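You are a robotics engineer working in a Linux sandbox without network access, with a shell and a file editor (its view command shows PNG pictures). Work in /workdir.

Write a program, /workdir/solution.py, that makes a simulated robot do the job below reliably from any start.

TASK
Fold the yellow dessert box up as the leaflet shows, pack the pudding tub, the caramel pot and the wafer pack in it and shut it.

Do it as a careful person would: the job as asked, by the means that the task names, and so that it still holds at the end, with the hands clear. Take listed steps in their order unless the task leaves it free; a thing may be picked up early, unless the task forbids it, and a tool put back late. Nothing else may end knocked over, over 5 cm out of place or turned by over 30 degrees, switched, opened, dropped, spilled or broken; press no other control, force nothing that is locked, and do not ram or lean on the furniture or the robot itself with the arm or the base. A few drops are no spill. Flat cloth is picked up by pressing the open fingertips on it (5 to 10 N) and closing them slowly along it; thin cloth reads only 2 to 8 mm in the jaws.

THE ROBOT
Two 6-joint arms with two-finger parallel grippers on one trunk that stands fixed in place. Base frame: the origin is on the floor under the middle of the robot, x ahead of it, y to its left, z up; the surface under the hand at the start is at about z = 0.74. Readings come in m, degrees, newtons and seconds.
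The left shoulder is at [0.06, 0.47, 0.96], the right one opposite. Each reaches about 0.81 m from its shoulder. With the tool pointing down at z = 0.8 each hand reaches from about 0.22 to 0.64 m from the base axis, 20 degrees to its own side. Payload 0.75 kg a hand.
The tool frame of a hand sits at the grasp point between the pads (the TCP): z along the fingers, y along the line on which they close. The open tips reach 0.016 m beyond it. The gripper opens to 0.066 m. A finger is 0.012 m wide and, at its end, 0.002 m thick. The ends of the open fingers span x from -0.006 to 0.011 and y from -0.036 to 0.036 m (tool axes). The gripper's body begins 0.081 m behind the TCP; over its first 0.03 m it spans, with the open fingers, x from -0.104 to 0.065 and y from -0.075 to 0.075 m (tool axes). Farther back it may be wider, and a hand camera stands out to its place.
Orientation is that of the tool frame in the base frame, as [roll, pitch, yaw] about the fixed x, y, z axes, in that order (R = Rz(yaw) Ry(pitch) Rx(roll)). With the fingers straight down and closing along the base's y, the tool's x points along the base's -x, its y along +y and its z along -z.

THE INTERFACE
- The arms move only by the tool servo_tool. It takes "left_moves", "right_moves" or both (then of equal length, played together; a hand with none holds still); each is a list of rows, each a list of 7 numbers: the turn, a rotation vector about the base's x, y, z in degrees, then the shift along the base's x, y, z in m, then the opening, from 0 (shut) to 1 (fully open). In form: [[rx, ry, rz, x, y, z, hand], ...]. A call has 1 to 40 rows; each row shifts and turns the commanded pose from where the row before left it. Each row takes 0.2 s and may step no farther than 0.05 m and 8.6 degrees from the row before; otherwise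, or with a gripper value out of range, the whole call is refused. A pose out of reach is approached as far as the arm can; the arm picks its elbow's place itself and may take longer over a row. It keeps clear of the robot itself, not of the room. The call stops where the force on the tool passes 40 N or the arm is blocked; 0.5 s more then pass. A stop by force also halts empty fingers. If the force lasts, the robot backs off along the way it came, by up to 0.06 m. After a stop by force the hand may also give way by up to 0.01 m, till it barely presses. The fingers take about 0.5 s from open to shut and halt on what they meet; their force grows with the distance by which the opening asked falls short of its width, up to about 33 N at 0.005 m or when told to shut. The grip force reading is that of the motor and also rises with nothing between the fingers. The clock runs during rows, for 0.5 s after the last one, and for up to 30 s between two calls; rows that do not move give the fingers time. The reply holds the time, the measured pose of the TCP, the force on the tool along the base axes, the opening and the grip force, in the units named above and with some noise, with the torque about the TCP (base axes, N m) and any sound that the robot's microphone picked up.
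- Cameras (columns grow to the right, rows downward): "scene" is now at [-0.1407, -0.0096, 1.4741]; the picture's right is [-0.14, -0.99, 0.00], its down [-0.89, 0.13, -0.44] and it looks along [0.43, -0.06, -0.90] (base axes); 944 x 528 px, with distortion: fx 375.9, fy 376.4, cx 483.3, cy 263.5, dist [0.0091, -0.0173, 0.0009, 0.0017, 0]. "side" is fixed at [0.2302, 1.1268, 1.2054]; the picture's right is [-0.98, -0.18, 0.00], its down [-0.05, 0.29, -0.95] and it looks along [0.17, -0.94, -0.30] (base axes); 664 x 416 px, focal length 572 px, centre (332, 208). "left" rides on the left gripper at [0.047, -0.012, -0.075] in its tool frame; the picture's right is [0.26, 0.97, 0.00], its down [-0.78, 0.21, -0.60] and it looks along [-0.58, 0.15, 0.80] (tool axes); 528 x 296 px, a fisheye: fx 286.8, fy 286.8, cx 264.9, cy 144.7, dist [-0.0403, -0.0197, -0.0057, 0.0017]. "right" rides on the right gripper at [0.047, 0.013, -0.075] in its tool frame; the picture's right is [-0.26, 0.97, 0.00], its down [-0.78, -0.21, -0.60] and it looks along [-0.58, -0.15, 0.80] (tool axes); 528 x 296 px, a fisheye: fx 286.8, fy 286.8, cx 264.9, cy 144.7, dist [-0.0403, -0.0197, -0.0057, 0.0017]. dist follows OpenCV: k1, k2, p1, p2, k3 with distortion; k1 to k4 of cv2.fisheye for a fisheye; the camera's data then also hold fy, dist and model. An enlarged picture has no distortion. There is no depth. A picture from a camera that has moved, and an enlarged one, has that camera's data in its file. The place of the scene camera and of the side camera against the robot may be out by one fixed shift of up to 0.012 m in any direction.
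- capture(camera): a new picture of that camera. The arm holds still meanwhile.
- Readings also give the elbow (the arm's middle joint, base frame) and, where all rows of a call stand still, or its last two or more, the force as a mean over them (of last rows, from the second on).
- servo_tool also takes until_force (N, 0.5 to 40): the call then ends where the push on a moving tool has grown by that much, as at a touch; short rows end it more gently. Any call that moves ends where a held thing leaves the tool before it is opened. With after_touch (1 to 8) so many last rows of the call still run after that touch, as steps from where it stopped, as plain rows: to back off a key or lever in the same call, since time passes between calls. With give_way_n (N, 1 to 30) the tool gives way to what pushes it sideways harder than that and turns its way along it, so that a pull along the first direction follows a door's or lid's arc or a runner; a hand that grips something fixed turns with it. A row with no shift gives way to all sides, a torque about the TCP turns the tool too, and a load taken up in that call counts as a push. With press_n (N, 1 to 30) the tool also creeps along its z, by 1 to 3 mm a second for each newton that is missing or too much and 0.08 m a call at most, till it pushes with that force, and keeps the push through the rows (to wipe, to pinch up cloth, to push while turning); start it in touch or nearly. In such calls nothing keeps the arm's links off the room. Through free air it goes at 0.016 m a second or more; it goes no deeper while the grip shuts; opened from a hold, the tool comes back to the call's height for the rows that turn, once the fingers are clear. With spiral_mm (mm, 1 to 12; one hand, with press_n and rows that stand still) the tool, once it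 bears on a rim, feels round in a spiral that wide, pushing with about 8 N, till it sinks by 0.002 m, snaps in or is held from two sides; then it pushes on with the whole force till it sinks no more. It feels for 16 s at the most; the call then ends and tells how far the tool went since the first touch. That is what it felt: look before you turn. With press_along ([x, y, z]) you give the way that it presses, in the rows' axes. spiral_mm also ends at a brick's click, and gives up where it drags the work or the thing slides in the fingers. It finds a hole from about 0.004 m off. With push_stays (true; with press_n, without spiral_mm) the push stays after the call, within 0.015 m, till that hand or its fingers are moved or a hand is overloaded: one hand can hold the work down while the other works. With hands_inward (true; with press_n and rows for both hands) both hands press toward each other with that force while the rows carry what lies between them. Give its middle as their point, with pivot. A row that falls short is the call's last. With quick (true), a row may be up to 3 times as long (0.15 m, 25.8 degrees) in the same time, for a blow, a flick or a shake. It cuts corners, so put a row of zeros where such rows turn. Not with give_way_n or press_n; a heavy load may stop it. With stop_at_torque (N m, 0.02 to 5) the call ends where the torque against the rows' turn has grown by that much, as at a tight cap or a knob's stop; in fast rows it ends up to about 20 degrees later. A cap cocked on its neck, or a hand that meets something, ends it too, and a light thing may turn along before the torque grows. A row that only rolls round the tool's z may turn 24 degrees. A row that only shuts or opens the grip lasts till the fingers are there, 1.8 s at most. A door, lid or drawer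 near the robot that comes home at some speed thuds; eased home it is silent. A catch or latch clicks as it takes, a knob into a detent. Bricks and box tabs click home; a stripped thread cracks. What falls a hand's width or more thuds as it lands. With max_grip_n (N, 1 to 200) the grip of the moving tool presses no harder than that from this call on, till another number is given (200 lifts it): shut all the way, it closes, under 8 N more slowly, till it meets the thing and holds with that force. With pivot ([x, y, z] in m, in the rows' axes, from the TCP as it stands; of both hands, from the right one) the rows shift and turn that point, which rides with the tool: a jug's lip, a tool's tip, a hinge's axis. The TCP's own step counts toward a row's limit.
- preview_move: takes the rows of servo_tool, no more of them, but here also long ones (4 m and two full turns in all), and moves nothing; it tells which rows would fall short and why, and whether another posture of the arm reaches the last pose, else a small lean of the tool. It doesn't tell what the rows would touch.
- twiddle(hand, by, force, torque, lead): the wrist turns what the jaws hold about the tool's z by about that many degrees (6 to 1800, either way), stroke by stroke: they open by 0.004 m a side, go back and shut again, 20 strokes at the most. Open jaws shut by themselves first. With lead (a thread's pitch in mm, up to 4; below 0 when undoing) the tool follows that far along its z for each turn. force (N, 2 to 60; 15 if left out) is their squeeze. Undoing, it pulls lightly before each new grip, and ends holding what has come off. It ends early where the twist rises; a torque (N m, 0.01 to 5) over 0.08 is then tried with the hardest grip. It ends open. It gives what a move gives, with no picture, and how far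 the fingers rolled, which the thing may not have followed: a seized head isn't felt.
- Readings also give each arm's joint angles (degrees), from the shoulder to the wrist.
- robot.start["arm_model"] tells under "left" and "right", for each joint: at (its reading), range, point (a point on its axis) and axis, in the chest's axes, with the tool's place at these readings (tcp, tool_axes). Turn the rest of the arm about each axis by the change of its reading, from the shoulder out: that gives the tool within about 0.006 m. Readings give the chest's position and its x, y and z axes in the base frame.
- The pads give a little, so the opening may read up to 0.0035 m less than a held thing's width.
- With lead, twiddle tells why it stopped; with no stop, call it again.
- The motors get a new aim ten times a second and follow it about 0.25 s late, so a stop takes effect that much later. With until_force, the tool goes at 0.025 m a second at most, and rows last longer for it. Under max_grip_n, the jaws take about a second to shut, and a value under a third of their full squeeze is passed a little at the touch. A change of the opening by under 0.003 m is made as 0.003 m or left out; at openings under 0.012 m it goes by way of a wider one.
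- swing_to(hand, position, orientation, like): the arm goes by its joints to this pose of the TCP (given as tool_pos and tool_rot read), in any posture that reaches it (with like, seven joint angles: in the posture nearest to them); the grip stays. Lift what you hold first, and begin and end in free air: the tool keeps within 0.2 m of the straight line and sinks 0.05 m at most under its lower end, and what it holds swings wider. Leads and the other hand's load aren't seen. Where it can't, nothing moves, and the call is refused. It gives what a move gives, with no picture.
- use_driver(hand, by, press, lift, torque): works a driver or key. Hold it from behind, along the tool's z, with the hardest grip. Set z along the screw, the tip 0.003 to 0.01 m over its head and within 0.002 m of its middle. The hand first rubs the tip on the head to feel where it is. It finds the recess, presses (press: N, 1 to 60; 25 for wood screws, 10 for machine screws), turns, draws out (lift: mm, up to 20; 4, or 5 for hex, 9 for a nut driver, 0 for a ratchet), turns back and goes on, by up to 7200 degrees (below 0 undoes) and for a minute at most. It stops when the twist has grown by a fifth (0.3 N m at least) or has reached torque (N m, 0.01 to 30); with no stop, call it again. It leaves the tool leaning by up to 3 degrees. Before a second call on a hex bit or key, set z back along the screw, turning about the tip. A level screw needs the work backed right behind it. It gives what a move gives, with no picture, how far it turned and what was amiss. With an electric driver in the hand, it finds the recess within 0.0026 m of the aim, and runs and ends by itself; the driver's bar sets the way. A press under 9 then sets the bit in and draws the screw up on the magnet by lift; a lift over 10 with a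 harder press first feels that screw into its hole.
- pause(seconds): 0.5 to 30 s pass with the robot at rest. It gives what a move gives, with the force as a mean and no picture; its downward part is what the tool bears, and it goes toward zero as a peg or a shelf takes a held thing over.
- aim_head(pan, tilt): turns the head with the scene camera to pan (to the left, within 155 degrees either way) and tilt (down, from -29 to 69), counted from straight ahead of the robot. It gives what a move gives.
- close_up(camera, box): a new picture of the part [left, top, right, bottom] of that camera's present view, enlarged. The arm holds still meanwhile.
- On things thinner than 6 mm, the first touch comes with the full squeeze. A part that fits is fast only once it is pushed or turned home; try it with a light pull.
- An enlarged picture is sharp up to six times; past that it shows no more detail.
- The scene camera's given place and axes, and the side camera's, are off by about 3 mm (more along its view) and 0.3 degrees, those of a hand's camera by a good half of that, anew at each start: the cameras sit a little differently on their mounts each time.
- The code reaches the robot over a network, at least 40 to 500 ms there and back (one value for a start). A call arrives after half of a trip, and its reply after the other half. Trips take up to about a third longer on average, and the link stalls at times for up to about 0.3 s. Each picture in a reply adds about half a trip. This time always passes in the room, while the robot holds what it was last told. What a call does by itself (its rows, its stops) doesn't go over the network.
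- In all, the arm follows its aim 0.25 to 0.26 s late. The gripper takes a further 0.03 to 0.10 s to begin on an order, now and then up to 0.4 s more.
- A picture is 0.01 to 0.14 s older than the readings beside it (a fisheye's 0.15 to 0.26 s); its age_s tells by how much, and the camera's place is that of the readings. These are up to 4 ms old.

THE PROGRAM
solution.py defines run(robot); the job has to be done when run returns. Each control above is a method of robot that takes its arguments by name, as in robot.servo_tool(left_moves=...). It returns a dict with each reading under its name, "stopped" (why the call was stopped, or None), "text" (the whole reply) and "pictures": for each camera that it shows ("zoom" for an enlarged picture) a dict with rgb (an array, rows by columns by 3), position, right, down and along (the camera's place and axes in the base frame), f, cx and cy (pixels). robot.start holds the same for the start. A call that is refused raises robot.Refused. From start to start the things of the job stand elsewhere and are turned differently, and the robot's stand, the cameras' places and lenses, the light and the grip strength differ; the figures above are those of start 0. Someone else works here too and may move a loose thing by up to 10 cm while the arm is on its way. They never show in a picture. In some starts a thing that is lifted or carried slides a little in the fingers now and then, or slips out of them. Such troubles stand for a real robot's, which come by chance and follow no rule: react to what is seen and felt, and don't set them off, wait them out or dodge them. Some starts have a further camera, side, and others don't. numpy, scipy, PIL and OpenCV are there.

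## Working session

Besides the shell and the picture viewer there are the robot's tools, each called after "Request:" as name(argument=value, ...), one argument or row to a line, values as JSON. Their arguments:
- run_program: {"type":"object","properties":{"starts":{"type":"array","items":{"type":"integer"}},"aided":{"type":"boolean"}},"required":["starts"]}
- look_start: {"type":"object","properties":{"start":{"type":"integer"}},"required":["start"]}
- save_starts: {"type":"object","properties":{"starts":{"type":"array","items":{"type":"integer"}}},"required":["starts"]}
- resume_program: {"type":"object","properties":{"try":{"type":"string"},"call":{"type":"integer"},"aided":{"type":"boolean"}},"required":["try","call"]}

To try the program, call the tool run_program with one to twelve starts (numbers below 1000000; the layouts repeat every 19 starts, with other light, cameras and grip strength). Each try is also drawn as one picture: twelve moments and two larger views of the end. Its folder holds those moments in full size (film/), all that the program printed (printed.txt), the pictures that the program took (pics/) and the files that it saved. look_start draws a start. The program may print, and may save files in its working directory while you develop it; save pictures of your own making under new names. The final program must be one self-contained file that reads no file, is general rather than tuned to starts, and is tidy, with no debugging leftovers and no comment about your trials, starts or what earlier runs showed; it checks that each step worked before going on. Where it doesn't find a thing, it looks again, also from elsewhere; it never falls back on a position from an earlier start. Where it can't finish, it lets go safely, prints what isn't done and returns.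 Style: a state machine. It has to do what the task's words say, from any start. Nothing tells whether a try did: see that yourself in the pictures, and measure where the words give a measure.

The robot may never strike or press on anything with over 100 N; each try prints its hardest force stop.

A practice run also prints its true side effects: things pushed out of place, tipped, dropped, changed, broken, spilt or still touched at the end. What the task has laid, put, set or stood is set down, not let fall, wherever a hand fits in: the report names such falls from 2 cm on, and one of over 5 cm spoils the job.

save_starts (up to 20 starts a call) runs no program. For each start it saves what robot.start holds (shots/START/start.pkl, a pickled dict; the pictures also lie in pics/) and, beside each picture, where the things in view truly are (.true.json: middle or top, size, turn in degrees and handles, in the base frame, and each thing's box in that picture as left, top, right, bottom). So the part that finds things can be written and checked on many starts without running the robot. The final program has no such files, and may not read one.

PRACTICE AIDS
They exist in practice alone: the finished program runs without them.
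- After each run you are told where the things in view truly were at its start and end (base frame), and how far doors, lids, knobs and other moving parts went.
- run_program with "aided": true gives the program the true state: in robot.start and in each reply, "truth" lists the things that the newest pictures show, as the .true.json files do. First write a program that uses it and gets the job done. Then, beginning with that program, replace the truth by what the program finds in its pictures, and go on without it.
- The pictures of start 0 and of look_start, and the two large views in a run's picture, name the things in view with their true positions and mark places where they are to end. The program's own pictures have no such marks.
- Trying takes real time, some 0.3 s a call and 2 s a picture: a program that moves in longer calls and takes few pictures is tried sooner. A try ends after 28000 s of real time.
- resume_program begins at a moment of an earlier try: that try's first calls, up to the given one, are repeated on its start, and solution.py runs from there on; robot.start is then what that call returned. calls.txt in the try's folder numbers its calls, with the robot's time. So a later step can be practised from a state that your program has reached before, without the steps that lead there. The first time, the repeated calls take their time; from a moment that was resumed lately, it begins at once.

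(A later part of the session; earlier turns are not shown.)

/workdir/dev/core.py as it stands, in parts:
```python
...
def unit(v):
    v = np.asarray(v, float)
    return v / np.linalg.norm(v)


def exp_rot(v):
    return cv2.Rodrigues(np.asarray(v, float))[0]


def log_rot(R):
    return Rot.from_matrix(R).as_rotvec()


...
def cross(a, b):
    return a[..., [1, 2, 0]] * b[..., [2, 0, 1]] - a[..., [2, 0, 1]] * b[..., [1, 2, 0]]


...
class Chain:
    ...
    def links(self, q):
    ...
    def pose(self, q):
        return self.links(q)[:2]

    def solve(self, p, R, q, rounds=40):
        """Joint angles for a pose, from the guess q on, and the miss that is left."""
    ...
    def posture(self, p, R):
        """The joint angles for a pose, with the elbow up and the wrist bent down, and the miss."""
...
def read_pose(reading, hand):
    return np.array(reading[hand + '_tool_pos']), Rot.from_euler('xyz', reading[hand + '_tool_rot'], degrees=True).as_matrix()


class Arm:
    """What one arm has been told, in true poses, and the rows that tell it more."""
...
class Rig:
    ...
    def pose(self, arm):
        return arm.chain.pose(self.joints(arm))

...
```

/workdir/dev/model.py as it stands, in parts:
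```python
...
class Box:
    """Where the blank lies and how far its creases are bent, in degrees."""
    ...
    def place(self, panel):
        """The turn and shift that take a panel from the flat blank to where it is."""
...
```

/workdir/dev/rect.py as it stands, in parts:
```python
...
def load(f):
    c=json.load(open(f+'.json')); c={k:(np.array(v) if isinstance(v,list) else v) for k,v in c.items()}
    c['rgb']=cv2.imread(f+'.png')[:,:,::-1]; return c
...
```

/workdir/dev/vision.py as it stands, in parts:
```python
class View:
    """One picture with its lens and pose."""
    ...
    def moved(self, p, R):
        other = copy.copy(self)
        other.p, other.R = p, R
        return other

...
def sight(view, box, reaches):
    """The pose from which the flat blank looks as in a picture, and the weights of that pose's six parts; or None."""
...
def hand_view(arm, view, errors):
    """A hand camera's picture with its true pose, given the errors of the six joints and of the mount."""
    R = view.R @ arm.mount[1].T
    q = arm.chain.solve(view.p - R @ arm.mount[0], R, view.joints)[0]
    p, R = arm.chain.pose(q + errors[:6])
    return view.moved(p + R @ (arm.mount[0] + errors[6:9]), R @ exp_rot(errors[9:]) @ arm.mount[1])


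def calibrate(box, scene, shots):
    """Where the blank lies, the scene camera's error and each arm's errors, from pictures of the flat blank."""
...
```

```bash
cd /workdir/dev; cat > an20.py <<'E'
import pickle,json,time,sys
exec(''.join(open(f).read() for f in('core.py','model.py','vision.py'))); np.set_printoptions(precision=2,suppress=True,linewidth=200)
OFF={0:([-0.18,-0.3,0.32,1.16,-0.77,0.81],[-0.97,-0.28,0.17,2.24,0.86,-0.39]),6:([.78,.4,-.97,-2.85,2.09,-2.71],[.75,0,-.18,-3.42,.51,2.05])}
def un(d):
    v=View.__new__(View); v.__dict__.update(d); v.rgb=v.rgb.astype(np.float32); return v
for s in(0,5,6,13,15):
    st,bx,L=pickle.load(open(f'/workdir/runs/052_start{s}/cal.pkl','rb')); arms={h:Arm(st,h) for h in('left','right')}
    T={t['name']:t for t in json.load(open(f'/workdir/shots/{s}/pics/000_scene.true.json'))['things']}['yellow dessert box']
    box=Box(**bx); print(s,bx,T['centre'],T['yaw'])
    shots={a:[un(v) for v in L[h]] for h,a in arms.items()}
    t=time.time()
    try: b,se,er=calibrate(box,un(L['scene']),shots)
    except Setback: print('FAIL',calibrate.log[0]); continue
    print('  box err',np.array([b.x*1000-T['centre'][0]*1000,b.y*1000-T['centre'][1]*1000,b.yaw]),'scene',se[:3]*1000,np.degrees(se[3:]),'t',round(time.time()-t,1),np.array([e for k,e in calibrate.log[0]]).round(1))
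    sd=np.sqrt(np.diag(calibrate.log[1])); print('  sd box',sd[:2]*1000,np.degrees(sd[2]),'joints',np.degrees(sd[9:15]),np.degrees(sd[21:27]))
    for (a,e),o in zip(er.items(),OFF.get(s,(0,0))): print('     ',np.degrees(e[:6]),np.degrees(e[:6])-o,e[6:9]*1000)
E
python an20.py
```

```text
0 {'x': np.float64(0.396), 'y': np.float64(-0.030000000000000027), 'yaw': 0, 'bends': {}} [0.397, -0.026, 0.757] 180.0
  box err [ 1.27 -1.89 -0.79] scene [ 5.11  3.57 -5.75] [-0.05 -0.01 -0.05] t 2.3 [0.1 1.9 3.  1.8 3.4 2.6 2.4 2.8 3.1 1.8 5.6 2.4 3.6 2.6 1.7 2.4 2.3]
  sd box [0.36 0.31] 0.05248316702413164 joints [0.04 0.07 0.09 0.03 0.03 0.25] [0.04 0.07 0.09 0.03 0.04 0.25]
      [-0.23  0.03 -0.17  1.21 -0.65  0.41] [-0.05  0.33 -0.49  0.05  0.12 -0.4 ] [ 0.08 -1.69 -0.82]
      [-1.24 -0.26  0.2   2.27  0.82 -0.44] [-0.27  0.02  0.03  0.03 -0.04 -0.05] [-1.48 -1.12  0.03]
5 {'x': np.float64(0.404), 'y': np.float64(-0.23399999999999999), 'yaw': 0, 'bends': {}} [0.395, -0.222, 0.757] -180.0
  box err [9.17 1.98 1.02] scene [ 4.73 -0.8  -6.58] [0.32 0.06 0.52] t 2.2 [0.3 5.  5.8 4.2 6.7 7.3 9.4 5.5 7.3 4.8 4.7 3.7 1.7 3.6 4.9 3.7 7.1]
  sd box [0.36 0.37] 0.061756822899265484 joints [0.03 0.13 0.16 0.06 0.05 0.26] [0.06 0.07 0.08 0.03 0.04 0.26]
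      [-2.01 -0.33 -0.21  4.49  0.2  -1.39] [-2.01 -0.33 -0.21  4.49  0.2  -1.39] [ 1.2   0.21 -1.4 ]
      [ 0.44  0.05 -0.12 -0.53 -2.45 -0.02] [ 0.44  0.05 -0.12 -0.53 -2.45 -0.02] [ 1.21 -0.09  1.64]
6 {'x': np.float64(0.504), 'y': np.float64(-0.05799999999999994), 'yaw': 0, 'bends': {}} [0.497, -0.063, 0.757] -180.0
  box err [-6.67 -1.07  0.39] scene [-9.32 -6.13 -1.44] [-0.41  0.08  0.42] t 2.3 [0.2 4.6 5.7 5.4 3.9 2.6 3.9 3.2 3.8 6.  4.8 5.4 8.3 3.9 3.  2.7 2.2]
  sd box [0.43 0.43] 0.056591549276343946 joints [0.04 0.07 0.1  0.03 0.04 0.25] [0.04 0.08 0.11 0.04 0.05 0.26]
      [ 1.23  0.31 -0.53 -2.75  1.97 -2.57] [ 0.45 -0.09  0.44  0.1  -0.12  0.14] [ 1.81 -0.42 -1.86]
      [ 1.12  0.14  0.05 -3.43  0.74  2.43] [ 0.37  0.14  0.23 -0.01  0.23  0.38] [-0.59  0.63 -1.82]
13 {'x': np.float64(0.45199999999999996), 'y': np.float64(-0.29), 'yaw': 0, 'bends': {}} [0.45, -0.278, 0.757] 180.0
  box err [-1.64 -7.92 -1.31] scene [ 5.67  7.77 -3.73] [ 0.18 -0.03 -1.07] t 2.0 [0.5 1.3 1.4 2.9 2.5 1.7 2.9 3.5 2.7 3.3 4.8 2.7 2.5 3.2 1.7]
  sd box [0.26 0.42] 0.04639677457713451 joints [0.03 0.2  0.25 0.08 0.06 0.27] [0.06 0.06 0.06 0.02 0.03 0.25]
      [ 1.88  0.45 -0.3  -1.04 -5.75 -1.68] [ 1.88  0.45 -0.3  -1.04 -5.75 -1.68] [ 2.99 -1.2  -7.96]
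      [-2.17 -0.26  0.43  2.79  1.78  4.29] [-2.17 -0.26  0.43  2.79  1.78  4.29] [ 0.21 -0.14  1.16]
15 {'x': np.float64(0.44400000000000006), 'y': np.float64(0.006000000000000005), 'yaw': 0, 'bends': {}} [0.443, 0.005, 0.757] -180.0
  box err [-4.31 -1.14  0.2 ] scene [-1.58 -3.45 -4.93] [ 0.09 -0.1  -0.21] t 2.1 [0.1 1.2 1.5 1.4 1.5 2.5 0.8 1.9 2.5 4.  3.9 5.9 2.6 2.  1.8 2.3 3.3]
  sd box [0.33 0.32] 0.04471517831703761 joints [0.03 0.06 0.07 0.02 0.03 0.25] [0.03 0.07 0.09 0.03 0.04 0.25]
      [-0.19  0.26 -0.39  1.01  1.12  0.42] [-0.19  0.26 -0.39  1.01  1.12  0.42] [ 0.14 -0.94 -1.33]
      [-0.68 -0.28  0.12  1.22  1.19 -1.97] [-0.68 -0.28  0.12  1.22  1.19 -1.97] [-1.22  1.05  1.2 ]
```

```bash
cd /workdir/dev; cat > an21.py <<'E'
import pickle,json,time,sys
exec(''.join(open(f).read() for f in('core.py','model.py','vision.py'))); np.set_printoptions(precision=2,suppress=True,linewidth=200)
def un(d):
    v=View.__new__(View); v.__dict__.update(d); v.rgb=v.rgb.astype(np.float32); return v
out={}
for s in(0,5,6,13,15):
    st,bx,L=pickle.load(open(f'/workdir/runs/052_start{s}/cal.pkl','rb')); arms={h:Arm(st,h) for h in('left','right')}
    TT={t['name']:t for t in json.load(open(f'/workdir/shots/{s}/pics/000_scene.true.json'))['things']}; T=TT['yellow dessert box']
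    vs={'lid flap':-257.7,'lid':-176.3,'back wall':-90.7,'front wall':90.6,'inner wall':145,'wall top':118}
    A=np.array([[v,TT['yellow dessert box '+k]['centre'][0]*1000] for k,v in vs.items() if 'yellow dessert box '+k in TT]+[[0,T['centre'][0]*1000]]); yaw=-np.degrees(np.polyfit(A[:,0],A[:,1],1)[0])
    box=Box(**bx); shots={a:[un(v) for v in L[h]] for h,a in arms.items()}
    b,se,er=calibrate(box,un(L['scene']),shots); print(s,'true yaw',round(yaw,2),'found',round(b.yaw,2),len(A))
    tb=Box(*T['centre'][:2],yaw); R0,t0=b.place('base'); R1,t1=tb.place('base')
    for a in shots:
        for v in shots[a]:
            R=v.R@a.mount[1].T; q=a.chain.solve(v.p-R@a.mount[0],R,v.joints)[0]; hv=hand_view(a,v,er[a]); f=sight(hv,b,(12,6,4,3,3))
            if f is None: print('none'); continue
            if s in(5,6): print(' ',a.name[0],np.degrees(q).round(0),'drift',np.degrees(q-v.joints),'res',(f[0].p-hv.p)*1000,np.degrees(log_rot(f[0].R@hv.R.T)))
            out.setdefault((s,a.name),[]).append((q,t1+R1@R0.T@(f[0].p-t0),R1@R0.T@f[0].R,f[1],q-v.joints))
        out[s,a.name]=(st,out[s,a.name])
for k in out: out[k]=({kk:(v if kk!='pictures' else {c:dict(p,rgb=np.zeros((2,2,3))) for c,p in v.items()}) for kk,v in out[k][0].items()},out[k][1])
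pickle.dump(out,open('/tmp/pnp.pkl','wb'))
E
python an21.py
```

```text
0 true yaw -0.51 found -0.79 6
5 true yaw 0.52 found 1.02 5
  l [  63.   44.   59.  -14.   44. -141.] drift [-0.07  0.24 -0.55  0.19  0.2  -0.24] res [-0.3   1.36 -0.29] [-0.18 -0.15 -0.01]
  l [ 65.  58.  37. -15.  53. -79.] drift [-0.05  0.31 -0.66  0.09  0.28 -0.2 ] res [ 0.66  0.9  -0.22] [-0.27  0.11  0.09]
  l [ 52.  45.  60.  15.  59. -43.] drift [-0.05  0.09 -0.06 -0.04  0.02 -0.07] res [ 1.22  0.33 -0.8 ] [-0.03  0.18 -0.1 ]
  l [ 62.  34.  86. -22.  28. -40.] drift [-0.13  0.12 -0.3   0.09  0.11 -0.18] res [ 1.19  0.26 -0.42] [-0.26  0.18 -0.2 ]
  l [58. 49. 65. 42. 34. -2.] drift [ 0.08  0.09 -0.34 -0.29  0.04  0.36] res [ 2.54  0.38 -0.03] [-0.27  0.4  -0.39]
  l [53. 35. 87. 55. 32. 12.] drift [ 0.01  0.07 -0.33 -0.34  0.09  0.31] res [ 1.99  1.91 -0.64] [-0.35  0.48 -0.4 ]
  l [59. 57. 41. 31. 46. 74.] drift [ 0.07  0.29 -0.64 -0.19  0.23  0.26] res [ 0.8   1.34 -1.13] [-0.29  0.09 -0.13]
  l [ 46.  49.  57.  43.  47. 143.] drift [ 0.09  0.25 -0.51 -0.11  0.19  0.28] res [-0.24  1.32 -1.64] [-0.11  0.08 -0.16]
  r [ -10.   14.  113.   25.   60. -145.] drift [ 0.33  0.34 -0.64  0.03  0.17  0.39] res [1.7  0.24 0.08] [-0.16  0.2   0.08]
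  r [  39.   35.   68.   -0.   77. -142.] drift [ 0.14  0.8  -1.36  0.05  0.69  0.08] res [-0.68 -1.39  0.54] [ 0.23  0.06 -0.05]
  r [ 39.  -1. 125. -25.  38. -94.] drift [ 0.13  0.5  -0.8   0.2   0.31 -0.21] res [ 0.05 -2.77 -0.83] [0.43 0.   0.03]
  r [ 20.  10. 126.  64.  48.   3.] drift [ 0.17  0.1   0.05  0.08 -0.09 -0.03] res [ 0.95 -0.49  0.53] [0.04 0.19 0.1 ]
  r [50. 22. 90. -0. 69. 50.] drift [ 0.    0.   -0.07 -0.    0.07 -0.01] res [ 0.17 -0.78  0.88] [ 0.12  0.13 -0.08]
  r [-19.  29. 102.  45.  73. 138.] drift [ 0.43 -0.02 -0.29  0.03  0.09  0.56] res [ 0.68 -0.45 -0.8 ] [-0.05  0.2  -0.  ]
  r [-14.  -2. 139.  55.  37. 152.] drift [ 0.62  0.05 -0.48 -0.36 -0.05  0.88] res [ 1.91  0.19 -0.06] [-0.06  0.15  0.16]
  r [ 45.  40.  59.  -0.  81. 164.] drift [ 0.24  0.57 -1.07  0.02  0.53  0.22] res [ 0.24 -1.99  0.55] [ 0.28  0.18 -0.09]
6 true yaw 0.22 found 0.39 6
  l [  49.   42.   63.   -4.   40. -160.] drift [-0.01  0.05 -0.04  0.09  0.11 -0.11] res [ 1.13 -1.28  0.83] [0.2  0.12 0.03]
  l [ 57.  51.  42. -22.  73. -59.] drift [-0.08 -0.1   0.28  0.02 -0.19 -0.05] res [ 1.44 -0.38  1.32] [0.02 0.28 0.16]
  l [ 24.  30. 101.  63.  47. -50.] drift [-0.05 -0.07  0.07  0.03 -0.1  -0.05] res [-3.34 -0.84  0.49] [ 0.18 -0.32  0.32]
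  l [ 54.  30.  85. -26.  53. -23.] drift [-0.07 -0.05  0.13 -0.01 -0.14 -0.1 ] res [-0.35 -0.75  0.55] [0.12 0.12 0.06]
  l [39. 34. 73. 20. 60. 31.] drift [-0.03 -0.    0.03 -0.05 -0.03 -0.05] res [ 0.61 -1.2   2.11] [0.19 0.33 0.1 ]
  l [ 60.  51.  46. -23.  71. 125.] drift [-0.07 -0.04 -0.09 -0.02  0.06 -0.04] res [ 1.99 -1.81  0.83] [0.34 0.45 0.24]
  l [ 44.  29.  85.   1.  31. 164.] drift [-0.   -0.02 -0.01  0.06  0.1  -0.12] res [ 0.05 -1.42  0.23] [0.32 0.13 0.  ]
  l [ 31.  59.  41.  44.  61. 166.] drift [-0.02  0.02 -0.09  0.02  0.07  0.01] res [ 1.36 -0.17 -0.02] [0.04 0.07 0.06]
  r [  27.   48.   51.   21.   72. -158.] drift [ 0.01 -0.76  1.41  0.05 -0.58 -0.21] res [0.26 2.04 0.48] [-0.16  0.05 -0.1 ]
  r [  34.   23.   99.   14.   24. -157.] drift [ 0.14 -0.29  0.67  0.05 -0.29  0.06] res [-1.42  0.64 -0.17] [-0.16 -0.19 -0.24]
  r [  8.  23. 109.  57.  57. -28.] drift [ 0.03  0.03 -0.04  0.04  0.07 -0.02] res [-0.88  0.6  -0.09] [-0.04 -0.33 -0.1 ]
  r [ 45.  13. 115. -30.  37.   6.] drift [ 0.19  0.01 -0.06  0.07  0.08  0.07] res [-1.66  1.66  0.41] [-0.4  -0.2  -0.16]
  r [38. 32. 74.  0. 75. 38.] drift [-0.02  0.07 -0.04 -0.01 -0.03 -0.04] res [-0.68  2.11  0.09] [-0.35 -0.08 -0.1 ]
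  r [ 30.  50.  55.  47.  58. 131.] drift [-0.06 -0.46  1.1   0.19 -0.33 -0.52] res [-1.6  -0.78  0.63] [ 0.04 -0.38 -0.4 ]
  r [ 53.  37.  72.  -7.  37. 147.] drift [ 0.   -0.38  0.75 -0.08 -0.34  0.03] res [-0.6   0.66 -0.49] [-0.18 -0.09  0.03]
  r [ 24.  14. 110.  29.  25. 152.] drift [-0.06 -0.34  0.61  0.28 -0.24 -0.36] res [-0.58 -0.09  0.  ] [ 0.02 -0.09 -0.1 ]
13 true yaw -0.0 found -1.31 5
15 true yaw 0.35 found 0.2 6
```

```bash
cd /workdir/dev; cat > an22.py <<'E'
import pickle,json,time,sys
exec(''.join(open(f).read() for f in('core.py','model.py','vision.py'))); np.set_printoptions(precision=2,suppress=True,linewidth=200)
def un(d):
    v=View.__new__(View); v.__dict__.update(d); v.rgb=v.rgb.astype(np.float32); return v
for s in(0,5,6,13,15):
    st,bx,L=pickle.load(open(f'/workdir/runs/052_start{s}/cal.pkl','rb')); arms={h:Arm(st,h) for h in('left','right')}
    for h,a in arms.items():
        A=[];B=[];C=[]
        for v in map(un,L[h]):
            p,R=a.chain.pose(v.joints); A.append(np.c_[np.eye(3),R.T]); B.append(R.T@(v.p-p)); C.append(log_rot(R.T@v.R@a.mount[1].T))
        A=np.vstack(A);B=np.concatenate(B);C=np.concatenate(C); x=np.linalg.lstsq(A,B,rcond=None)[0]; y=np.linalg.lstsq(A,C,rcond=None)[0]
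        M=a.mount[1].T@exp_rot(y[:3]).T
        print(s,h[0],'start',a.mount[0]*1000,'fit',x*1000,'rms',round(np.std(A@x-B)*1000,2),'| rot',np.degrees(y),round(np.degrees(np.std(A@y-C)),3),np.degrees(log_rot(M.T)))
E
python an22.py
```

```text
0 l start [ 47.17 -12.82 -76.05] fit [ 47.07 -12.47 -75.78   0.18  -0.25   0.35] rms 0.17 | rot [ 0.05 -0.1  -0.18  0.09  0.03 -0.13] 0.027 [-31.17 -23.97  72.38]
0 r start [ 45.55  13.3  -75.51] fit [ 47.13  12.37 -75.46   1.7    0.75  -0.21] rms 0.23 | rot [ 0.12 -0.02 -0.1   0.1   0.12 -0.13] 0.043 [-25.64 -33.36 100.77]
5 l start [ 46.99 -12.58 -76.21] fit [ 47.06 -12.42 -73.73   0.15   0.61   2.31] rms 0.28 | rot [-0.04  0.01  0.08 -0.04  0.01  0.05] 0.037 [-31.15 -23.97  72.4 ]
5 r start [ 46.27  14.12 -75.42] fit [ 47.11  12.41 -75.56   1.01   1.65   0.  ] rms 0.17 | rot [ 0.02 -0.02  0.05 -0.02  0.03  0.1 ] 0.04 [-25.68 -33.36 100.8 ]
6 l start [ 47.13 -12.37 -75.88] fit [ 47.09 -12.32 -75.33   0.1    0.47   0.48] rms 0.31 | rot [-0.02 -0.05  0.06 -0.    0.01  0.04] 0.04 [-31.15 -23.98  72.43]
6 r start [ 48.56  12.02 -75.35] fit [ 47.18  12.42 -75.51  -1.22  -0.34  -0.19] rms 0.26 | rot [-0.04 -0.02  0.07 -0.02  0.    0.09] 0.031 [-25.66 -33.38 100.84]
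13 l start [ 47.01 -12.37 -76.03] fit [ 47.26 -12.49 -76.15   0.27  -0.48   0.03] rms 0.2 | rot [ 0.01 -0.01  0.06  0.05  0.02  0.08] 0.029 [-31.14 -23.99  72.48]
13 r start [ 45.27  13.03 -75.21] fit [ 47.29  12.46 -75.58   1.97   0.43  -0.18] rms 0.21 | rot [ 0.02  0.05  0.02  0.07  0.02 -0.02] 0.031 [-25.69 -33.33 100.75]
15 l start [ 47.41 -12.22 -76.19] fit [ 47.3  -12.43 -75.51   0.02   0.33   0.79] rms 0.2 | rot [-0.02 -0.    0.07 -0.04  0.06  0.03] 0.033 [-31.15 -23.99  72.48]
15 r start [ 49.03  12.44 -75.3 ] fit [ 47.16  12.51 -75.14  -2.13  -0.17   0.17] rms 0.19 | rot [-0.1  -0.07 -0.02 -0.06  0.1  -0.04] 0.037 [-25.69 -33.32 100.74]
```

```bash
cd /workdir/dev; cat > an23.py <<'E'
import pickle,json,time,sys
exec(''.join(open(f).read() for f in('core.py','model.py','vision.py'))); np.set_printoptions(precision=2,suppress=True,linewidth=200)
D=pickle.load(open('/tmp/pnp.pkl','rb'))
from scipy.spatial.transform import Rotation as Rot
NOM={'left':Rot.from_rotvec([-31.15,-23.98,72.44],degrees=True).as_matrix(),'right':Rot.from_rotvec([-25.67,-33.35,100.78],degrees=True).as_matrix()}
for s in(0,5,6,13,15):
    arms={h:Arm(D[s,h][0],h) for h in('left','right')}
    def res(x,mode):
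        r=[]
        for k,(h,a) in enumerate(arms.items()):
            e=x[3+12*k:15+12*k]
            for q,p,R,W,dq in D[s,h][1]:
                P,Q=a.chain.pose(q-dq+e[:6]); P=P+Q@(np.array([47.15,-a.side*12.43,-75.5])/1000+e[6:9]); Q=Q@exp_rot(e[9:])@a.mount[1]
                o=np.array([.44,-.1,0]); T=exp_rot(x[2]*Z); p2=o+T@(p-o)+x[:3]*[1,1,0]
                r.append(W@np.r_[P-p2,log_rot(Q@(T@R).T)])
        sp=np.r_[np.radians([1.2,.8,.8,3,2.5,3]),[mode[1]]*3,np.radians([.2]*3)]
        return np.r_[np.concatenate(r),x/np.r_[mode[0],mode[0],mode[0]*4,sp,sp]]
    for mode in (.0005,.003),(.03,.003),(.03,.0003):
        f=least_squares(res,np.zeros(27),args=(mode,),x_scale=1e-3); x=f.x
        print(s,mode,'cost',round(2*f.cost),'box',x[:2]*1000,round(np.degrees(x[2]),2),'|',np.degrees(x[3:9]),x[9:12]*1000,'|',np.degrees(x[15:21]),x[21:24]*1000)
E
python an23.py
```

```text
0 (0.0005, 0.003) cost 198 box [-0.61 -1.82] -0.24 | [-0.11 -0.15  0.12  1.2  -0.73  0.58] [-0.11 -1.86 -1.39] | [-1.16 -0.26  0.13  2.37  0.81 -0.43] [-1.37 -1.52  0.77]
0 (0.03, 0.003) cost 171 box [-1.02 -2.58] -0.34 | [-0.03 -0.12  0.05  1.19 -0.72  0.58] [-0.09 -1.82 -1.27] | [-1.21 -0.32  0.26  2.4   0.78 -0.41] [-1.27 -1.44  0.55]
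0 (0.03, 0.0003) cost 232 box [-1.12 -3.02] -0.36 | [-0.02 -0.19  0.09  1.19 -0.73  1.  ] [-0.04 -1.21 -0.58] | [-1.22 -0.3   0.28  2.4   0.77 -0.65] [-0.91 -0.93  0.3 ]
5 (0.0005, 0.003) cost 647 box [5.62 1.21] 0.53 | [-1.83 -0.59 -0.07  4.43  0.25 -1.19] [ 0.89  0.39 -0.13] | [ 0.59 -0.02  0.04 -0.53 -2.49  0.11] [0.83 0.38 1.1 ]
5 (0.03, 0.003) cost 462 box [6.98 1.22] 0.55 | [-1.91 -0.52 -0.21  4.43  0.27 -1.26] [0.83 0.46 0.02] | [ 0.51  0.08 -0.15 -0.55 -2.43  0.01] [ 1.05 -0.02  1.53]
5 (0.03, 0.0003) cost 491 box [6.8  1.09] 0.54 | [-1.9  -0.53 -0.18  4.43  0.26 -1.4 ] [0.65 0.27 0.08] | [ 0.52  0.17 -0.19 -0.55 -2.42 -0.02] [0.71 0.04 0.81]
6 (0.0005, 0.003) cost 439 box [-4.15 -0.37] 0.29 | [ 1.    0.25 -0.53 -2.76  1.96 -2.73] [ 1.6  -0.14 -1.33] | [ 1.14  0.39 -0.32 -3.48  0.88  2.37] [-0.6   0.93 -2.  ]
6 (0.03, 0.003) cost 336 box [-5.79 -0.45] 0.27 | [ 1.09  0.21 -0.39 -2.74  1.95 -2.65] [ 1.68 -0.24 -1.88] | [ 1.23  0.28 -0.1  -3.47  0.83  2.46] [-0.53  0.95 -2.36]
6 (0.03, 0.0003) cost 419 box [-5.11 -0.57] 0.25 | [ 1.06  0.08 -0.31 -2.74  1.9  -2.77] [ 1.18 -0.12 -0.87] | [ 1.17  0.18 -0.07 -3.48  0.83  2.63] [-0.45  0.53 -1.35]
13 (0.0005, 0.003) cost 464 box [-0.15 -4.94] -1.11 | [ 1.92  0.63 -0.34 -1.13 -5.77 -1.41] [  4.02  -1.62 -12.29] | [-1.76 -0.24  0.3   2.84  1.8   4.51] [ 0.21 -0.39  1.84]
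13 (0.03, 0.003) cost 171 box [ 1.57 -8.61] -1.47 | [ 1.96  0.27 -0.12 -1.01 -5.78 -1.79] [ 2.66 -1.19 -7.26] | [-2.24 -0.2   0.36  2.84  1.8   4.39] [ 0.24 -0.41  1.17]
13 (0.03, 0.0003) cost 244 box [  2.14 -10.28] -1.55 | [ 1.94 -1.    1.34 -0.89 -5.99 -1.87] [ 0.89 -0.54 -0.38] | [-2.44 -0.1   0.32  2.84  1.82  4.19] [ 0.13 -0.27  0.57]
15 (0.0005, 0.003) cost 173 box [-2.43 -0.14] 0.03 | [-0.38  0.19 -0.38  1.02  1.14  0.38] [ 0.15 -0.99 -1.46] | [-0.61 -0.24  0.07  1.23  1.24 -2.1 ] [-1.06  0.78  1.58]
15 (0.03, 0.003) cost 141 box [-3.3  -0.27] 0.01 | [-0.32  0.17 -0.33  1.03  1.13  0.41] [ 0.19 -1.03 -1.67] | [-0.58 -0.33  0.21  1.25  1.21 -2.06] [-1.09  0.85  1.45]
15 (0.03, 0.0003) cost 192 box [-3.09 -0.8 ] -0.01 | [-0.3   0.09 -0.3   1.03  1.11  0.63] [ 0.06 -0.66 -0.83] | [-0.62 -0.24  0.15  1.25  1.24 -1.83] [-0.85  0.5   0.83]
```

```bash
cd /workdir/dev; cat > an24.py <<'E'
import pickle,json,time,sys
exec(''.join(open(f).read() for f in('core.py','model.py','vision.py'))); np.set_printoptions(precision=2,suppress=True,linewidth=220)
D=pickle.load(open('/tmp/pnp.pkl','rb'))
def grav(c,q):
    p,R,points,axes=c.links(q); centres=np.vstack([(points[1:5]+points[2:6])/2,p-0.12*R[:,2]]); w=9.81*np.array([0.8,0.32,0.41,0.12,0.6])
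    m=np.array([w[max(i-1,0):]@(centres[max(i-1,0):]-points[i]) for i in range(6)]); return (cross(m,-Z)*axes).sum(1)
EX={'none':0,'shift':3,'tilt':2,'link':3,'gain':6,'grav':6,'back':6,'sin':12}
SP={'none':1,'shift':.02,'tilt':.02,'link':.02,'gain':.03,'grav':.01,'back':.01,'sin':.02}
for name in sys.argv[1:]:
  tot=0
  for s in(0,5,6,13,15):
    for h in('left','right'):
        a=Arm(D[s,h][0],h); V=D[s,h][1]; n=EX[name]; Q0=[q-dq for q,_,_,_,dq in V]; G=[grav(a.chain,q) for q in Q0]; S=[np.sign(q-p) for q,p in zip(Q0,[a.chain.home]+Q0)]
        def res(x):
            r=[]; e=x[:12]; z=x[12:-3]; b=x[-3:]
            for (q,p,R,W,dq),g,sg in zip(V,G,S):
                q=q-dq; qq=q+e[:6]
                if name=='gain': qq=qq+z*(q-Q0[0])
                if name=='grav': qq=qq+z*g
                if name=='back': qq=qq+z*sg
                if name=='sin': qq=qq+z[:6]*np.sin(q)+z[6:]*np.cos(q)
                P,Q,pts,_=a.chain.links(qq)
                if name=='link': P=P+z[0]*unit(pts[2]-pts[1])+z[1]*unit(pts[4]-pts[2])+z[2]*unit(P-pts[4])
                P=P+Q@(np.array([47.15,-a.side*12.43,-75.5])/1000+e[6:9]); Q=Q@exp_rot(e[9:])@a.mount[1]
                if name=='shift': P=P+z
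                if name=='tilt': T=exp_rot([*z,0]); P=pts[0]+T@(P-pts[0]); Q=T@Q
                o=np.array([.44,-.1,0]); T=exp_rot(b[2]*Z); p2=o+T@(p-o)+b*[1,1,0]
                r.append(W@np.r_[P-p2,log_rot(Q@(T@R).T)])
            return np.r_[np.concatenate(r),x/np.r_[np.radians([1.2,.8,.8,3,2.5,3]),[.002]*3,np.radians([.2]*3),[SP[name]]*n,.0004,.0004,.002]]
        f=least_squares(res,np.zeros(15+n),x_scale=1e-3); x=f.x; tot+=2*f.cost
        if name in os.environ.get('V','') if (os:=__import__('os')) else 0: print(s,h[0],round(2*f.cost),np.degrees(x[:6]),x[6:9]*1000,'|',x[12:-3]*1000)
  print(name,round(tot))
E
V=none python an24.py none shift tilt link gain grav back sin
```

```text
0 l 75 [-0.22 -0.19  0.14  1.22 -0.74  0.72] [-0.2  -1.92 -1.  ] | []
0 r 106 [-1.04 -0.26  0.05  2.35  0.82 -0.28] [-1.48 -1.53  1.3 ] | []
5 l 213 [-1.37 -0.76  0.01  4.3   0.21 -0.76] [0.17 0.5  1.76] | []
5 r 311 [ 0.92 -0.23  0.23 -0.55 -2.55  0.56] [0.11 0.94 1.36] | []
6 l 167 [ 0.7   0.18 -0.42 -2.76  1.94 -2.98] [ 1.81 -0.12 -1.29] | []
6 r 245 [ 0.86  0.47 -0.42 -3.48  0.91  2.19] [-0.58  0.76 -2.18] | []
13 l 287 [ 1.61  0.66 -0.29 -1.06 -5.77 -1.52] [  4.5   -1.61 -13.43] | []
13 r 258 [-1.3  -0.2   0.24  2.83  1.83  4.47] [ 0.22 -0.39  1.86] | []
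15 l 54 [-0.52  0.2  -0.42  1.02  1.14  0.45] [ 0.04 -1.02 -1.29] | []
15 r 119 [-0.77 -0.24  0.03  1.23  1.24 -2.03] [-1.18  0.79  1.86] | []
none 1834
shift 803
tilt 1409
link 1213
gain 1331
grav 1472
back 1417
sin 1141
```

```bash
cd /workdir/dev; V=shift python an24.py shift; python - <<'E'
import pickle,numpy as np
st=pickle.load(open('/workdir/shots/5/start.pkl','rb')); 
for h in('left','right'):
    for k,v in st['arm_model'][h].items(): print(h,k,v)
E
```

```text
0 l 53 [-0.19 -0.1  -0.01  1.2  -0.74  0.75] [-0.18 -1.87 -0.55] | [-1.15  2.16  0.31]
0 r 78 [-0.64 -0.47  0.28  2.4   0.83 -0.19] [-1.53 -1.37  0.39] | [ 4.9  -1.19 -1.42]
5 l 100 [-0.88 -0.82 -0.12  4.24  0.27 -0.71] [-0.14  0.63  2.06] | [ 3.03  6.83 -1.48]
5 r 69 [ 0.47 -0.21 -0.01 -0.58 -2.44  0.54] [0.26 0.44 1.7 ] | [-8.4  -0.96 -0.79]
6 l 66 [ 0.97  0.   -0.05 -2.71  1.91 -3.01] [ 2.12 -0.31 -2.44] | [ 6.39 -2.13 -0.24]
6 r 128 [ 0.68  0.47 -0.12 -3.44  0.75  2.19] [-0.57  0.69 -2.13] | [2.47 4.51 1.92]
13 l 53 [ 0.51  0.42 -0.21 -1.01 -5.86 -1.78] [ 2.19 -1.12 -4.94] | [-16.95   0.68   2.55]
13 r 120 [-0.78 -0.2   0.36  2.84  1.79  4.39] [ 0.24 -0.41  1.2 ] | [ 7.79 -1.04  0.06]
15 l 42 [-0.24  0.18 -0.36  1.03  1.13  0.47] [ 0.09 -1.06 -1.52] | [3.74 1.03 0.04]
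15 r 94 [-0.51 -0.38  0.22  1.25  1.22 -2.  ] [-1.18  0.84  1.49] | [ 3.73 -0.29 -0.44]
shift 803
left at [54.04, 26.93, 0.0, 66.51, 0.01, 87.92, 53.7]
left range [[-175.0, 175.0], [-104.0, 70.0], [0.0, 0.0], [2.0, 178.0], [-175.0, 175.0], [-105.0, 126.0], [-175.0, 175.0]]
left point [[0.06, 0.47, -0.048], [0.06, 0.47, 0.0], [0.06, 0.47, 0.0], [0.171, 0.3171, 0.2405], [0.2882, 0.1555, 0.2285], [0.3468, 0.0747, 0.2225], [0.3453, 0.0767, 0.1178]]
left axis [[0.0, 0.0, -1.0], [0.8094, 0.5872, 0.0], [0.0, 0.0, 0.0], [0.8094, 0.5872, 0.0], [-0.5862, 0.808, 0.0599], [0.8094, 0.5872, -0.0001], [0.0139, -0.019, 0.9997]]
left slides [False, False, False, False, False, False, False]
left tcp [0.3441, 0.0785, 0.0229]
left tool_axes [[-0.9999, 0.005, 0.0132], [0.0052, 0.9998, 0.019], [-0.0131, 0.019, -0.9997]]
right at [49.9, 5.37, 0.0, 77.51, 0.02, 98.39, 49.59]
right range [[-175.0, 175.0], [-104.0, 70.0], [0.0, 0.0], [2.0, 178.0], [-175.0, 175.0], [-105.0, 126.0], [-175.0, 175.0]]
right point [[0.06, -0.47, -0.0481], [0.06, -0.47, 0.0], [0.06, -0.47, 0.0], [0.1163, -0.4032, 0.2931], [0.2441, -0.2514, 0.3179], [0.308, -0.1755, 0.3303], [0.3065, -0.1772, 0.2256]]
right axis [[0.0, 0.0, 1.0], [-0.7649, 0.6442, 0.0], [0.0, 0.0, 0.0], [-0.7649, 0.6442, 0.0], [0.6392, 0.759, 0.124], [-0.7649, 0.6442, 0.0004], [-0.0145, -0.0167, -0.9998]]
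right slides [False, False, False, False, False, False, False]
right tcp [0.3052, -0.1788, 0.1306]
right tool_axes [[-0.9999, -0.0045, 0.0138], [-0.0047, 0.9999, -0.0166], [-0.0137, -0.0167, -0.9998]]
```

```bash
cd /workdir/dev; cat > an25.py <<'E'
# PnP poses against the true blank, for run 016 too (joints recovered from the camera's given place)
import pickle,json,time,sys
exec(''.join(open(f).read() for f in('core.py','model.py','vision.py'))); np.set_printoptions(precision=2,suppress=True,linewidth=200)
D=pickle.load(open('/tmp/pnp.pkl','rb')); out={}
for s in(0,3,6):
    st,log=pickle.load(open(f'/workdir/runs/016_start{s}/cal.pkl','rb')); arms={h:Arm(st,h) for h in('left','right')}
    TT={t['name']:t for t in json.load(open(f'/workdir/shots/{s}/pics/000_scene.true.json'))['things']}; T=TT['yellow dessert box']
    vs={'lid flap':-257.7,'lid':-176.3,'back wall':-90.7,'front wall':90.6,'inner wall':145,'wall top':118}
    A=np.array([[v,TT['yellow dessert box '+k]['centre'][0]*1000] for k,v in vs.items() if 'yellow dessert box '+k in TT]+[[0,T['centre'][0]*1000]]); tb=Box(*T['centre'][:2],-np.degrees(np.polyfit(A[:,0],A[:,1],1)[0]))
    OFF={0:([-0.18,-0.3,0.32,1.16,-0.77,0.81],[-0.97,-0.28,0.17,2.24,0.86,-0.39]),6:([.78,.4,-.97,-2.85,2.09,-2.71],[.75,0,-.18,-3.42,.51,2.05]),3:([.75,-.07,.26,-2.03,-.59,1.47],[.76,.26,-.2,-1.47,-.08,1.27])}
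    for (h,a),off in zip(arms.items(),OFF[s]):
        m=np.array([47.15,-a.side*12.43,-75.5])/1000; p0,R0=read_pose(st,h); d=R0@(a.mount[0]-m); V=[]
        for k,r in log:
            if k!=h: continue
            v=View(r['pictures'][h]); R=v.R@a.mount[1].T; q,miss=a.chain.posture(v.p-d-R@m,R)
            if miss>1e-4 or q[4]<.3 or abs(q[5])>2.95: continue
            P,Q=a.chain.pose(q+np.radians(off)); f=sight(v.moved(P+Q@m,Q@a.mount[1]),tb,(18,12,6,4,3,3))
            if f: V.append((q,f[0].p,f[0].R,f[1],0*q))
        print(s,h,len(V)); out[100+s,h]=({kk:(v if kk!='pictures' else {c:dict(p,rgb=np.zeros((2,2,3))) for c,p in v.items()}) for kk,v in st.items()},V)
D.update(out); pickle.dump(D,open('/tmp/pnp.pkl','wb'))
E
python an25.py
cat > an24.py <<'E'
import pickle,json,time,sys,os
exec(''.join(open(f).read() for f in('core.py','model.py','vision.py'))); np.set_printoptions(precision=2,suppress=True,linewidth=220)
D=pickle.load(open('/tmp/pnp.pkl','rb'))
def grav(c,q):
    p,R,points,axes=c.links(q); centres=np.vstack([(points[1:5]+points[2:6])/2,p-0.12*R[:,2]]); w=9.81*np.array([0.8,0.32,0.41,0.12,0.6])
    m=np.array([w[max(i-1,0):]@(centres[max(i-1,0):]-points[i]) for i in range(6)]); return (cross(m,-Z)*axes).sum(1)
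EX={'none':0,'shift':3,'tilt':2,'link':3,'gain':6,'grav':6,'back':6,'sin':12,'lens':0}
SP={'none':1,'shift':.02,'tilt':.02,'link':.02,'gain':.03,'grav':.01,'back':.01,'sin':.02}
for names in sys.argv[1:]:
  tot=0; N=names.split('+'); cut=np.cumsum([EX[n] for n in N])[:-1]; sp=np.concatenate([[SP[n]]*EX[n] for n in N])
  for (s,h),(st,V) in sorted(D.items(),key=lambda k:(k[0][0]%100,k[0][1])):
        a=Arm(st,h); Q0=[q-dq for q,_,_,_,dq in V]; G=[grav(a.chain,q) for q in Q0]; S=[np.sign(q-p) for q,p in zip(Q0,[a.chain.home]+Q0)]
        def res(x):
            r=[]; e=x[:12]; z=dict(zip(N,np.split(x[12:-3],cut))); b=x[-3:]
            for (q,p,R,W,dq),g,sg in zip(V,G,S):
                q=q-dq; qq=q+e[:6]
                if 'gain' in z: qq=qq+z['gain']*(q-Q0[0])
                if 'grav' in z: qq=qq+z['grav']*g
                if 'back' in z: qq=qq+z['back']*sg
                if 'sin' in z: qq=qq+z['sin'][:6]*np.sin(q)+z['sin'][6:]*np.cos(q)
                P,Q,pts,_=a.chain.links(qq)
                if 'link' in z: P=P+z['link']@np.array([unit(pts[2]-pts[1]),unit(pts[4]-pts[2]),unit(P-pts[4])])
                P=P+Q@(np.array([47.15,-a.side*12.43,-75.5])/1000+e[6:9]); Q=Q@exp_rot(e[9:])@a.mount[1]
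                if 'shift' in z: P=P+z['shift']
                if 'tilt' in z: T=exp_rot([*z['tilt'],0]); P=pts[0]+T@(P-pts[0]); Q=T@Q
                o=np.array([.44,-.1,0]); T=exp_rot(b[2]*Z); p2=o+T@(p-o)+b*[1,1,0]
                r.append(W@np.r_[P-p2,log_rot(Q@(T@R).T)])
            return np.r_[np.concatenate(r),x/np.r_[np.radians([1.2,.8,.8,3,2.5,3]),[.002]*3,np.radians([.2]*3),sp,.0004,.0004,.002]]
        f=least_squares(res,np.zeros(15+len(sp)),x_scale=1e-3,loss='soft_l1',f_scale=3,ftol=1e-4); x=f.x; tot+=2*f.cost
        if names in os.environ.get('V','').split(): print(s,h[0],len(V),round(2*f.cost),np.degrees(x[:6]),x[6:9]*1000,'|',x[12:-3]*1000)
  print(names,round(tot),flush=True)
E
V=shift python an24.py none shift shift+tilt shift+link shift+gain shift+grav shift+back
```

```text
0 left 15
0 right 17
3 left 17
3 right 13
6 left 8
6 right 17
none 7591
0 l 8 49 [-0.18 -0.14  0.03  1.21 -0.74  0.76] [-0.23 -1.9  -0.56] | [-0.94  2.17  0.17]
100 l 15 496 [-0.55 -0.32 -0.04  1.26 -0.48  0.35] [-0.32 -1.4  -0.26] | [-3.18 -0.42 -1.74]
0 r 8 71 [-0.66 -0.47  0.28  2.39  0.84 -0.21] [-1.51 -1.42  0.3 ] | [ 4.76 -1.02 -1.45]
100 r 17 1458 [-0.25 -0.51 -0.16  2.08 -0.26  0.28] [-1.84 -0.92  0.36] | [ 5.77 -3.55 -3.92]
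103 l 17 560 [ 0.26  0.21  0.02 -2.01 -0.34  0.91] [-1.22  1.68 -2.07] | [-3.32 -4.09  1.26]
103 r 13 194 [ 0.5   0.2  -0.35 -1.49 -0.02  0.94] [ 1.26 -1.01  0.26] | [-1.78  1.44 -0.25]
5 l 8 89 [-0.88 -0.84 -0.09  4.24  0.28 -0.71] [-0.19  0.66  2.  ] | [ 3.12  6.72 -1.57]
5 r 8 63 [ 0.47 -0.2  -0.01 -0.58 -2.44  0.55] [0.27 0.46 1.64] | [-8.32 -0.98 -0.83]
6 l 8 61 [ 0.96  0.   -0.04 -2.71  1.91 -3.02] [ 2.13 -0.31 -2.38] | [ 6.34 -2.12 -0.17]
106 l 8 2124 [-0.03 -3.46  4.89 -1.72 -0.52 -4.15] [  4.08   0.27 -12.65] | [ 13.19 -21.26 -16.2 ]
6 r 8 114 [ 0.67  0.46 -0.11 -3.44  0.75  2.18] [-0.66  0.76 -2.04] | [2.39 4.56 2.04]
106 r 17 877 [ 0.12  0.2   0.24 -3.35 -0.33  1.6 ] [ 0.1   1.52 -0.53] | [-1.4   7.43  2.21]
13 l 6 49 [ 0.52  0.4  -0.2  -1.03 -5.84 -1.76] [ 2.23 -1.11 -5.2 ] | [-16.8    0.47   2.26]
13 r 8 101 [-0.77 -0.23  0.38  2.82  1.78  4.41] [ 0.28 -0.31  1.22] | [ 7.86 -1.11 -0.07]
15 l 8 39 [-0.23  0.19 -0.37  1.03  1.13  0.48] [ 0.09 -1.07 -1.5 ] | [3.78 1.13 0.09]
15 r 8 82 [-0.52 -0.38  0.22  1.24  1.24 -2.01] [-1.15  0.75  1.37] | [ 3.7  -0.19 -0.55]
shift 6426
shift+tilt 5911
shift+link 6072
shift+gain 5437
shift+grav 5673
shift+back 5603
```

```bash
cd /workdir/dev; sed -i 's/^D=pickle.load(open(.\/tmp\/pnp.pkl.,.rb.))/D={k:v for k,v in pickle.load(open("\/tmp\/pnp.pkl","rb")).items() if k[0]<100}/' an24.py
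sed -i "s/x\[12:-3\]\*1000)/x[12:-3]*1000,'tcp err',(a.chain.pose(a.chain.home+x[:6])[0]-a.chain.tcp)*1000)/" an24.py
V="shift shift+tilt" python an24.py shift shift+tilt shift+link shift+gain shift+grav shift+back
```

```text
0 l 8 49 [-0.18 -0.14  0.03  1.21 -0.74  0.76] [-0.23 -1.9  -0.56] | [-0.94  2.17  0.17] tcp err [-0.   -3.8   0.72]
0 r 8 71 [-0.66 -0.47  0.28  2.39  0.84 -0.21] [-1.51 -1.42  0.3 ] | [ 4.76 -1.02 -1.45] tcp err [-4.87 -1.67  2.69]
5 l 8 89 [-0.88 -0.84 -0.09  4.24  0.28 -0.71] [-0.19  0.66  2.  ] | [ 3.12  6.72 -1.57] tcp err [-6.42 -3.64  8.13]
5 r 8 63 [ 0.47 -0.2  -0.01 -0.58 -2.44  0.55] [0.27 0.46 1.64] | [-8.32 -0.98 -0.83] tcp err [4.28 6.94 1.43]
6 l 8 61 [ 0.96  0.   -0.04 -2.71  1.91 -3.02] [ 2.13 -0.31 -2.38] | [ 6.34 -2.12 -0.17] tcp err [-5.06  5.14  0.67]
6 r 8 114 [ 0.67  0.46 -0.11 -3.44  0.75  2.18] [-0.66  0.76 -2.04] | [2.39 4.56 2.04] tcp err [ 3.81 -4.78 -3.16]
13 l 6 49 [ 0.52  0.4  -0.2  -1.03 -5.84 -1.76] [ 2.23 -1.11 -5.2 ] | [-16.8    0.47   2.26] tcp err [ 11.27 -18.12  -1.99]
13 r 8 101 [-0.77 -0.23  0.38  2.82  1.78  4.41] [ 0.28 -0.31  1.22] | [ 7.86 -1.11 -0.07] tcp err [-9.16  0.8   0.12]
15 l 8 39 [-0.23  0.19 -0.37  1.03  1.13  0.48] [ 0.09 -1.07 -1.5 ] | [3.78 1.13 0.09] tcp err [-3.11 -0.86  0.9 ]
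15 r 8 82 [-0.52 -0.38  0.22  1.24  1.24 -2.01] [-1.15  0.75  1.37] | [ 3.7  -0.19 -0.55] tcp err [-2.01 -4.53  2.77]
shift 716
0 l 8 23 [-0.5   0.16 -0.23  1.04 -0.75  0.46] [-0.49 -1.31 -0.27] | [-3.84  0.94  1.92 -3.19  4.41] tcp err [ 2.76 -2.66  0.15]
0 r 8 61 [-0.75 -0.14  0.14  2.35  0.78 -0.28] [-1.82 -1.45  0.6 ] | [ 3.71 -1.08 -0.51  3.26 -0.79] tcp err [-3.58 -1.41  0.64]
5 l 8 57 [-1.29 -0.91 -0.32  4.11  0.28 -1.2 ] [-0.18  0.81  2.83] | [-1.25  5.67  1.27  1.57 11.36] tcp err [-2.78 -2.05  9.92]
5 r 8 45 [ 0.34 -0.43 -0.02 -0.57 -2.39  0.42] [0.4  0.51 2.23] | [-8.57 -0.39 -0.05 -1.15  5.3 ] tcp err [4.52 5.86 3.01]
6 l 8 54 [ 0.88 -0.3  -0.06 -2.74  1.95 -3.1 ] [ 2.12 -0.28 -2.1 ] | [ 5.59 -2.58  0.14  2.6   4.86] tcp err [-5.34  5.94  2.61]
6 r 8 57 [ 1.01  0.83  0.06 -3.33  0.66  2.55] [-0.56  1.01 -2.8 ] | [  4.52   3.06   0.39   0.34 -11.97] tcp err [ 1.13 -2.66 -7.28]
13 l 6 36 [ 0.49 -0.61 -0.31 -1.01 -5.81 -1.8 ] [ 2.2  -0.91 -4.05] | [-18.23   2.01   2.78  15.97   9.75] tcp err [ 11.05 -17.38   7.87]
13 r 8 45 [-0.89 -0.14  0.32  2.76  1.74  4.27] [ 0.09 -0.56  2.12] | [ 7.33 -0.99  1.36  4.11  1.55] tcp err [-8.28  0.03 -0.25]
15 l 8 33 [-0.35  0.26 -0.41  0.98  1.12  0.37] [-0.01 -0.93 -1.19] | [ 2.79  0.58  0.67 -1.67  1.37] tcp err [-2.39 -0.2   0.64]
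15 r 8 69 [-0.62 -0.13  0.12  1.17  1.21 -2.09] [-1.22  0.67  1.47] | [2.89 0.18 0.25 3.18 0.4 ] tcp err [-0.78 -4.84  0.85]
shift+tilt 480
shift+link 666
shift+gain 513
shift+grav 544
shift+back 547
```

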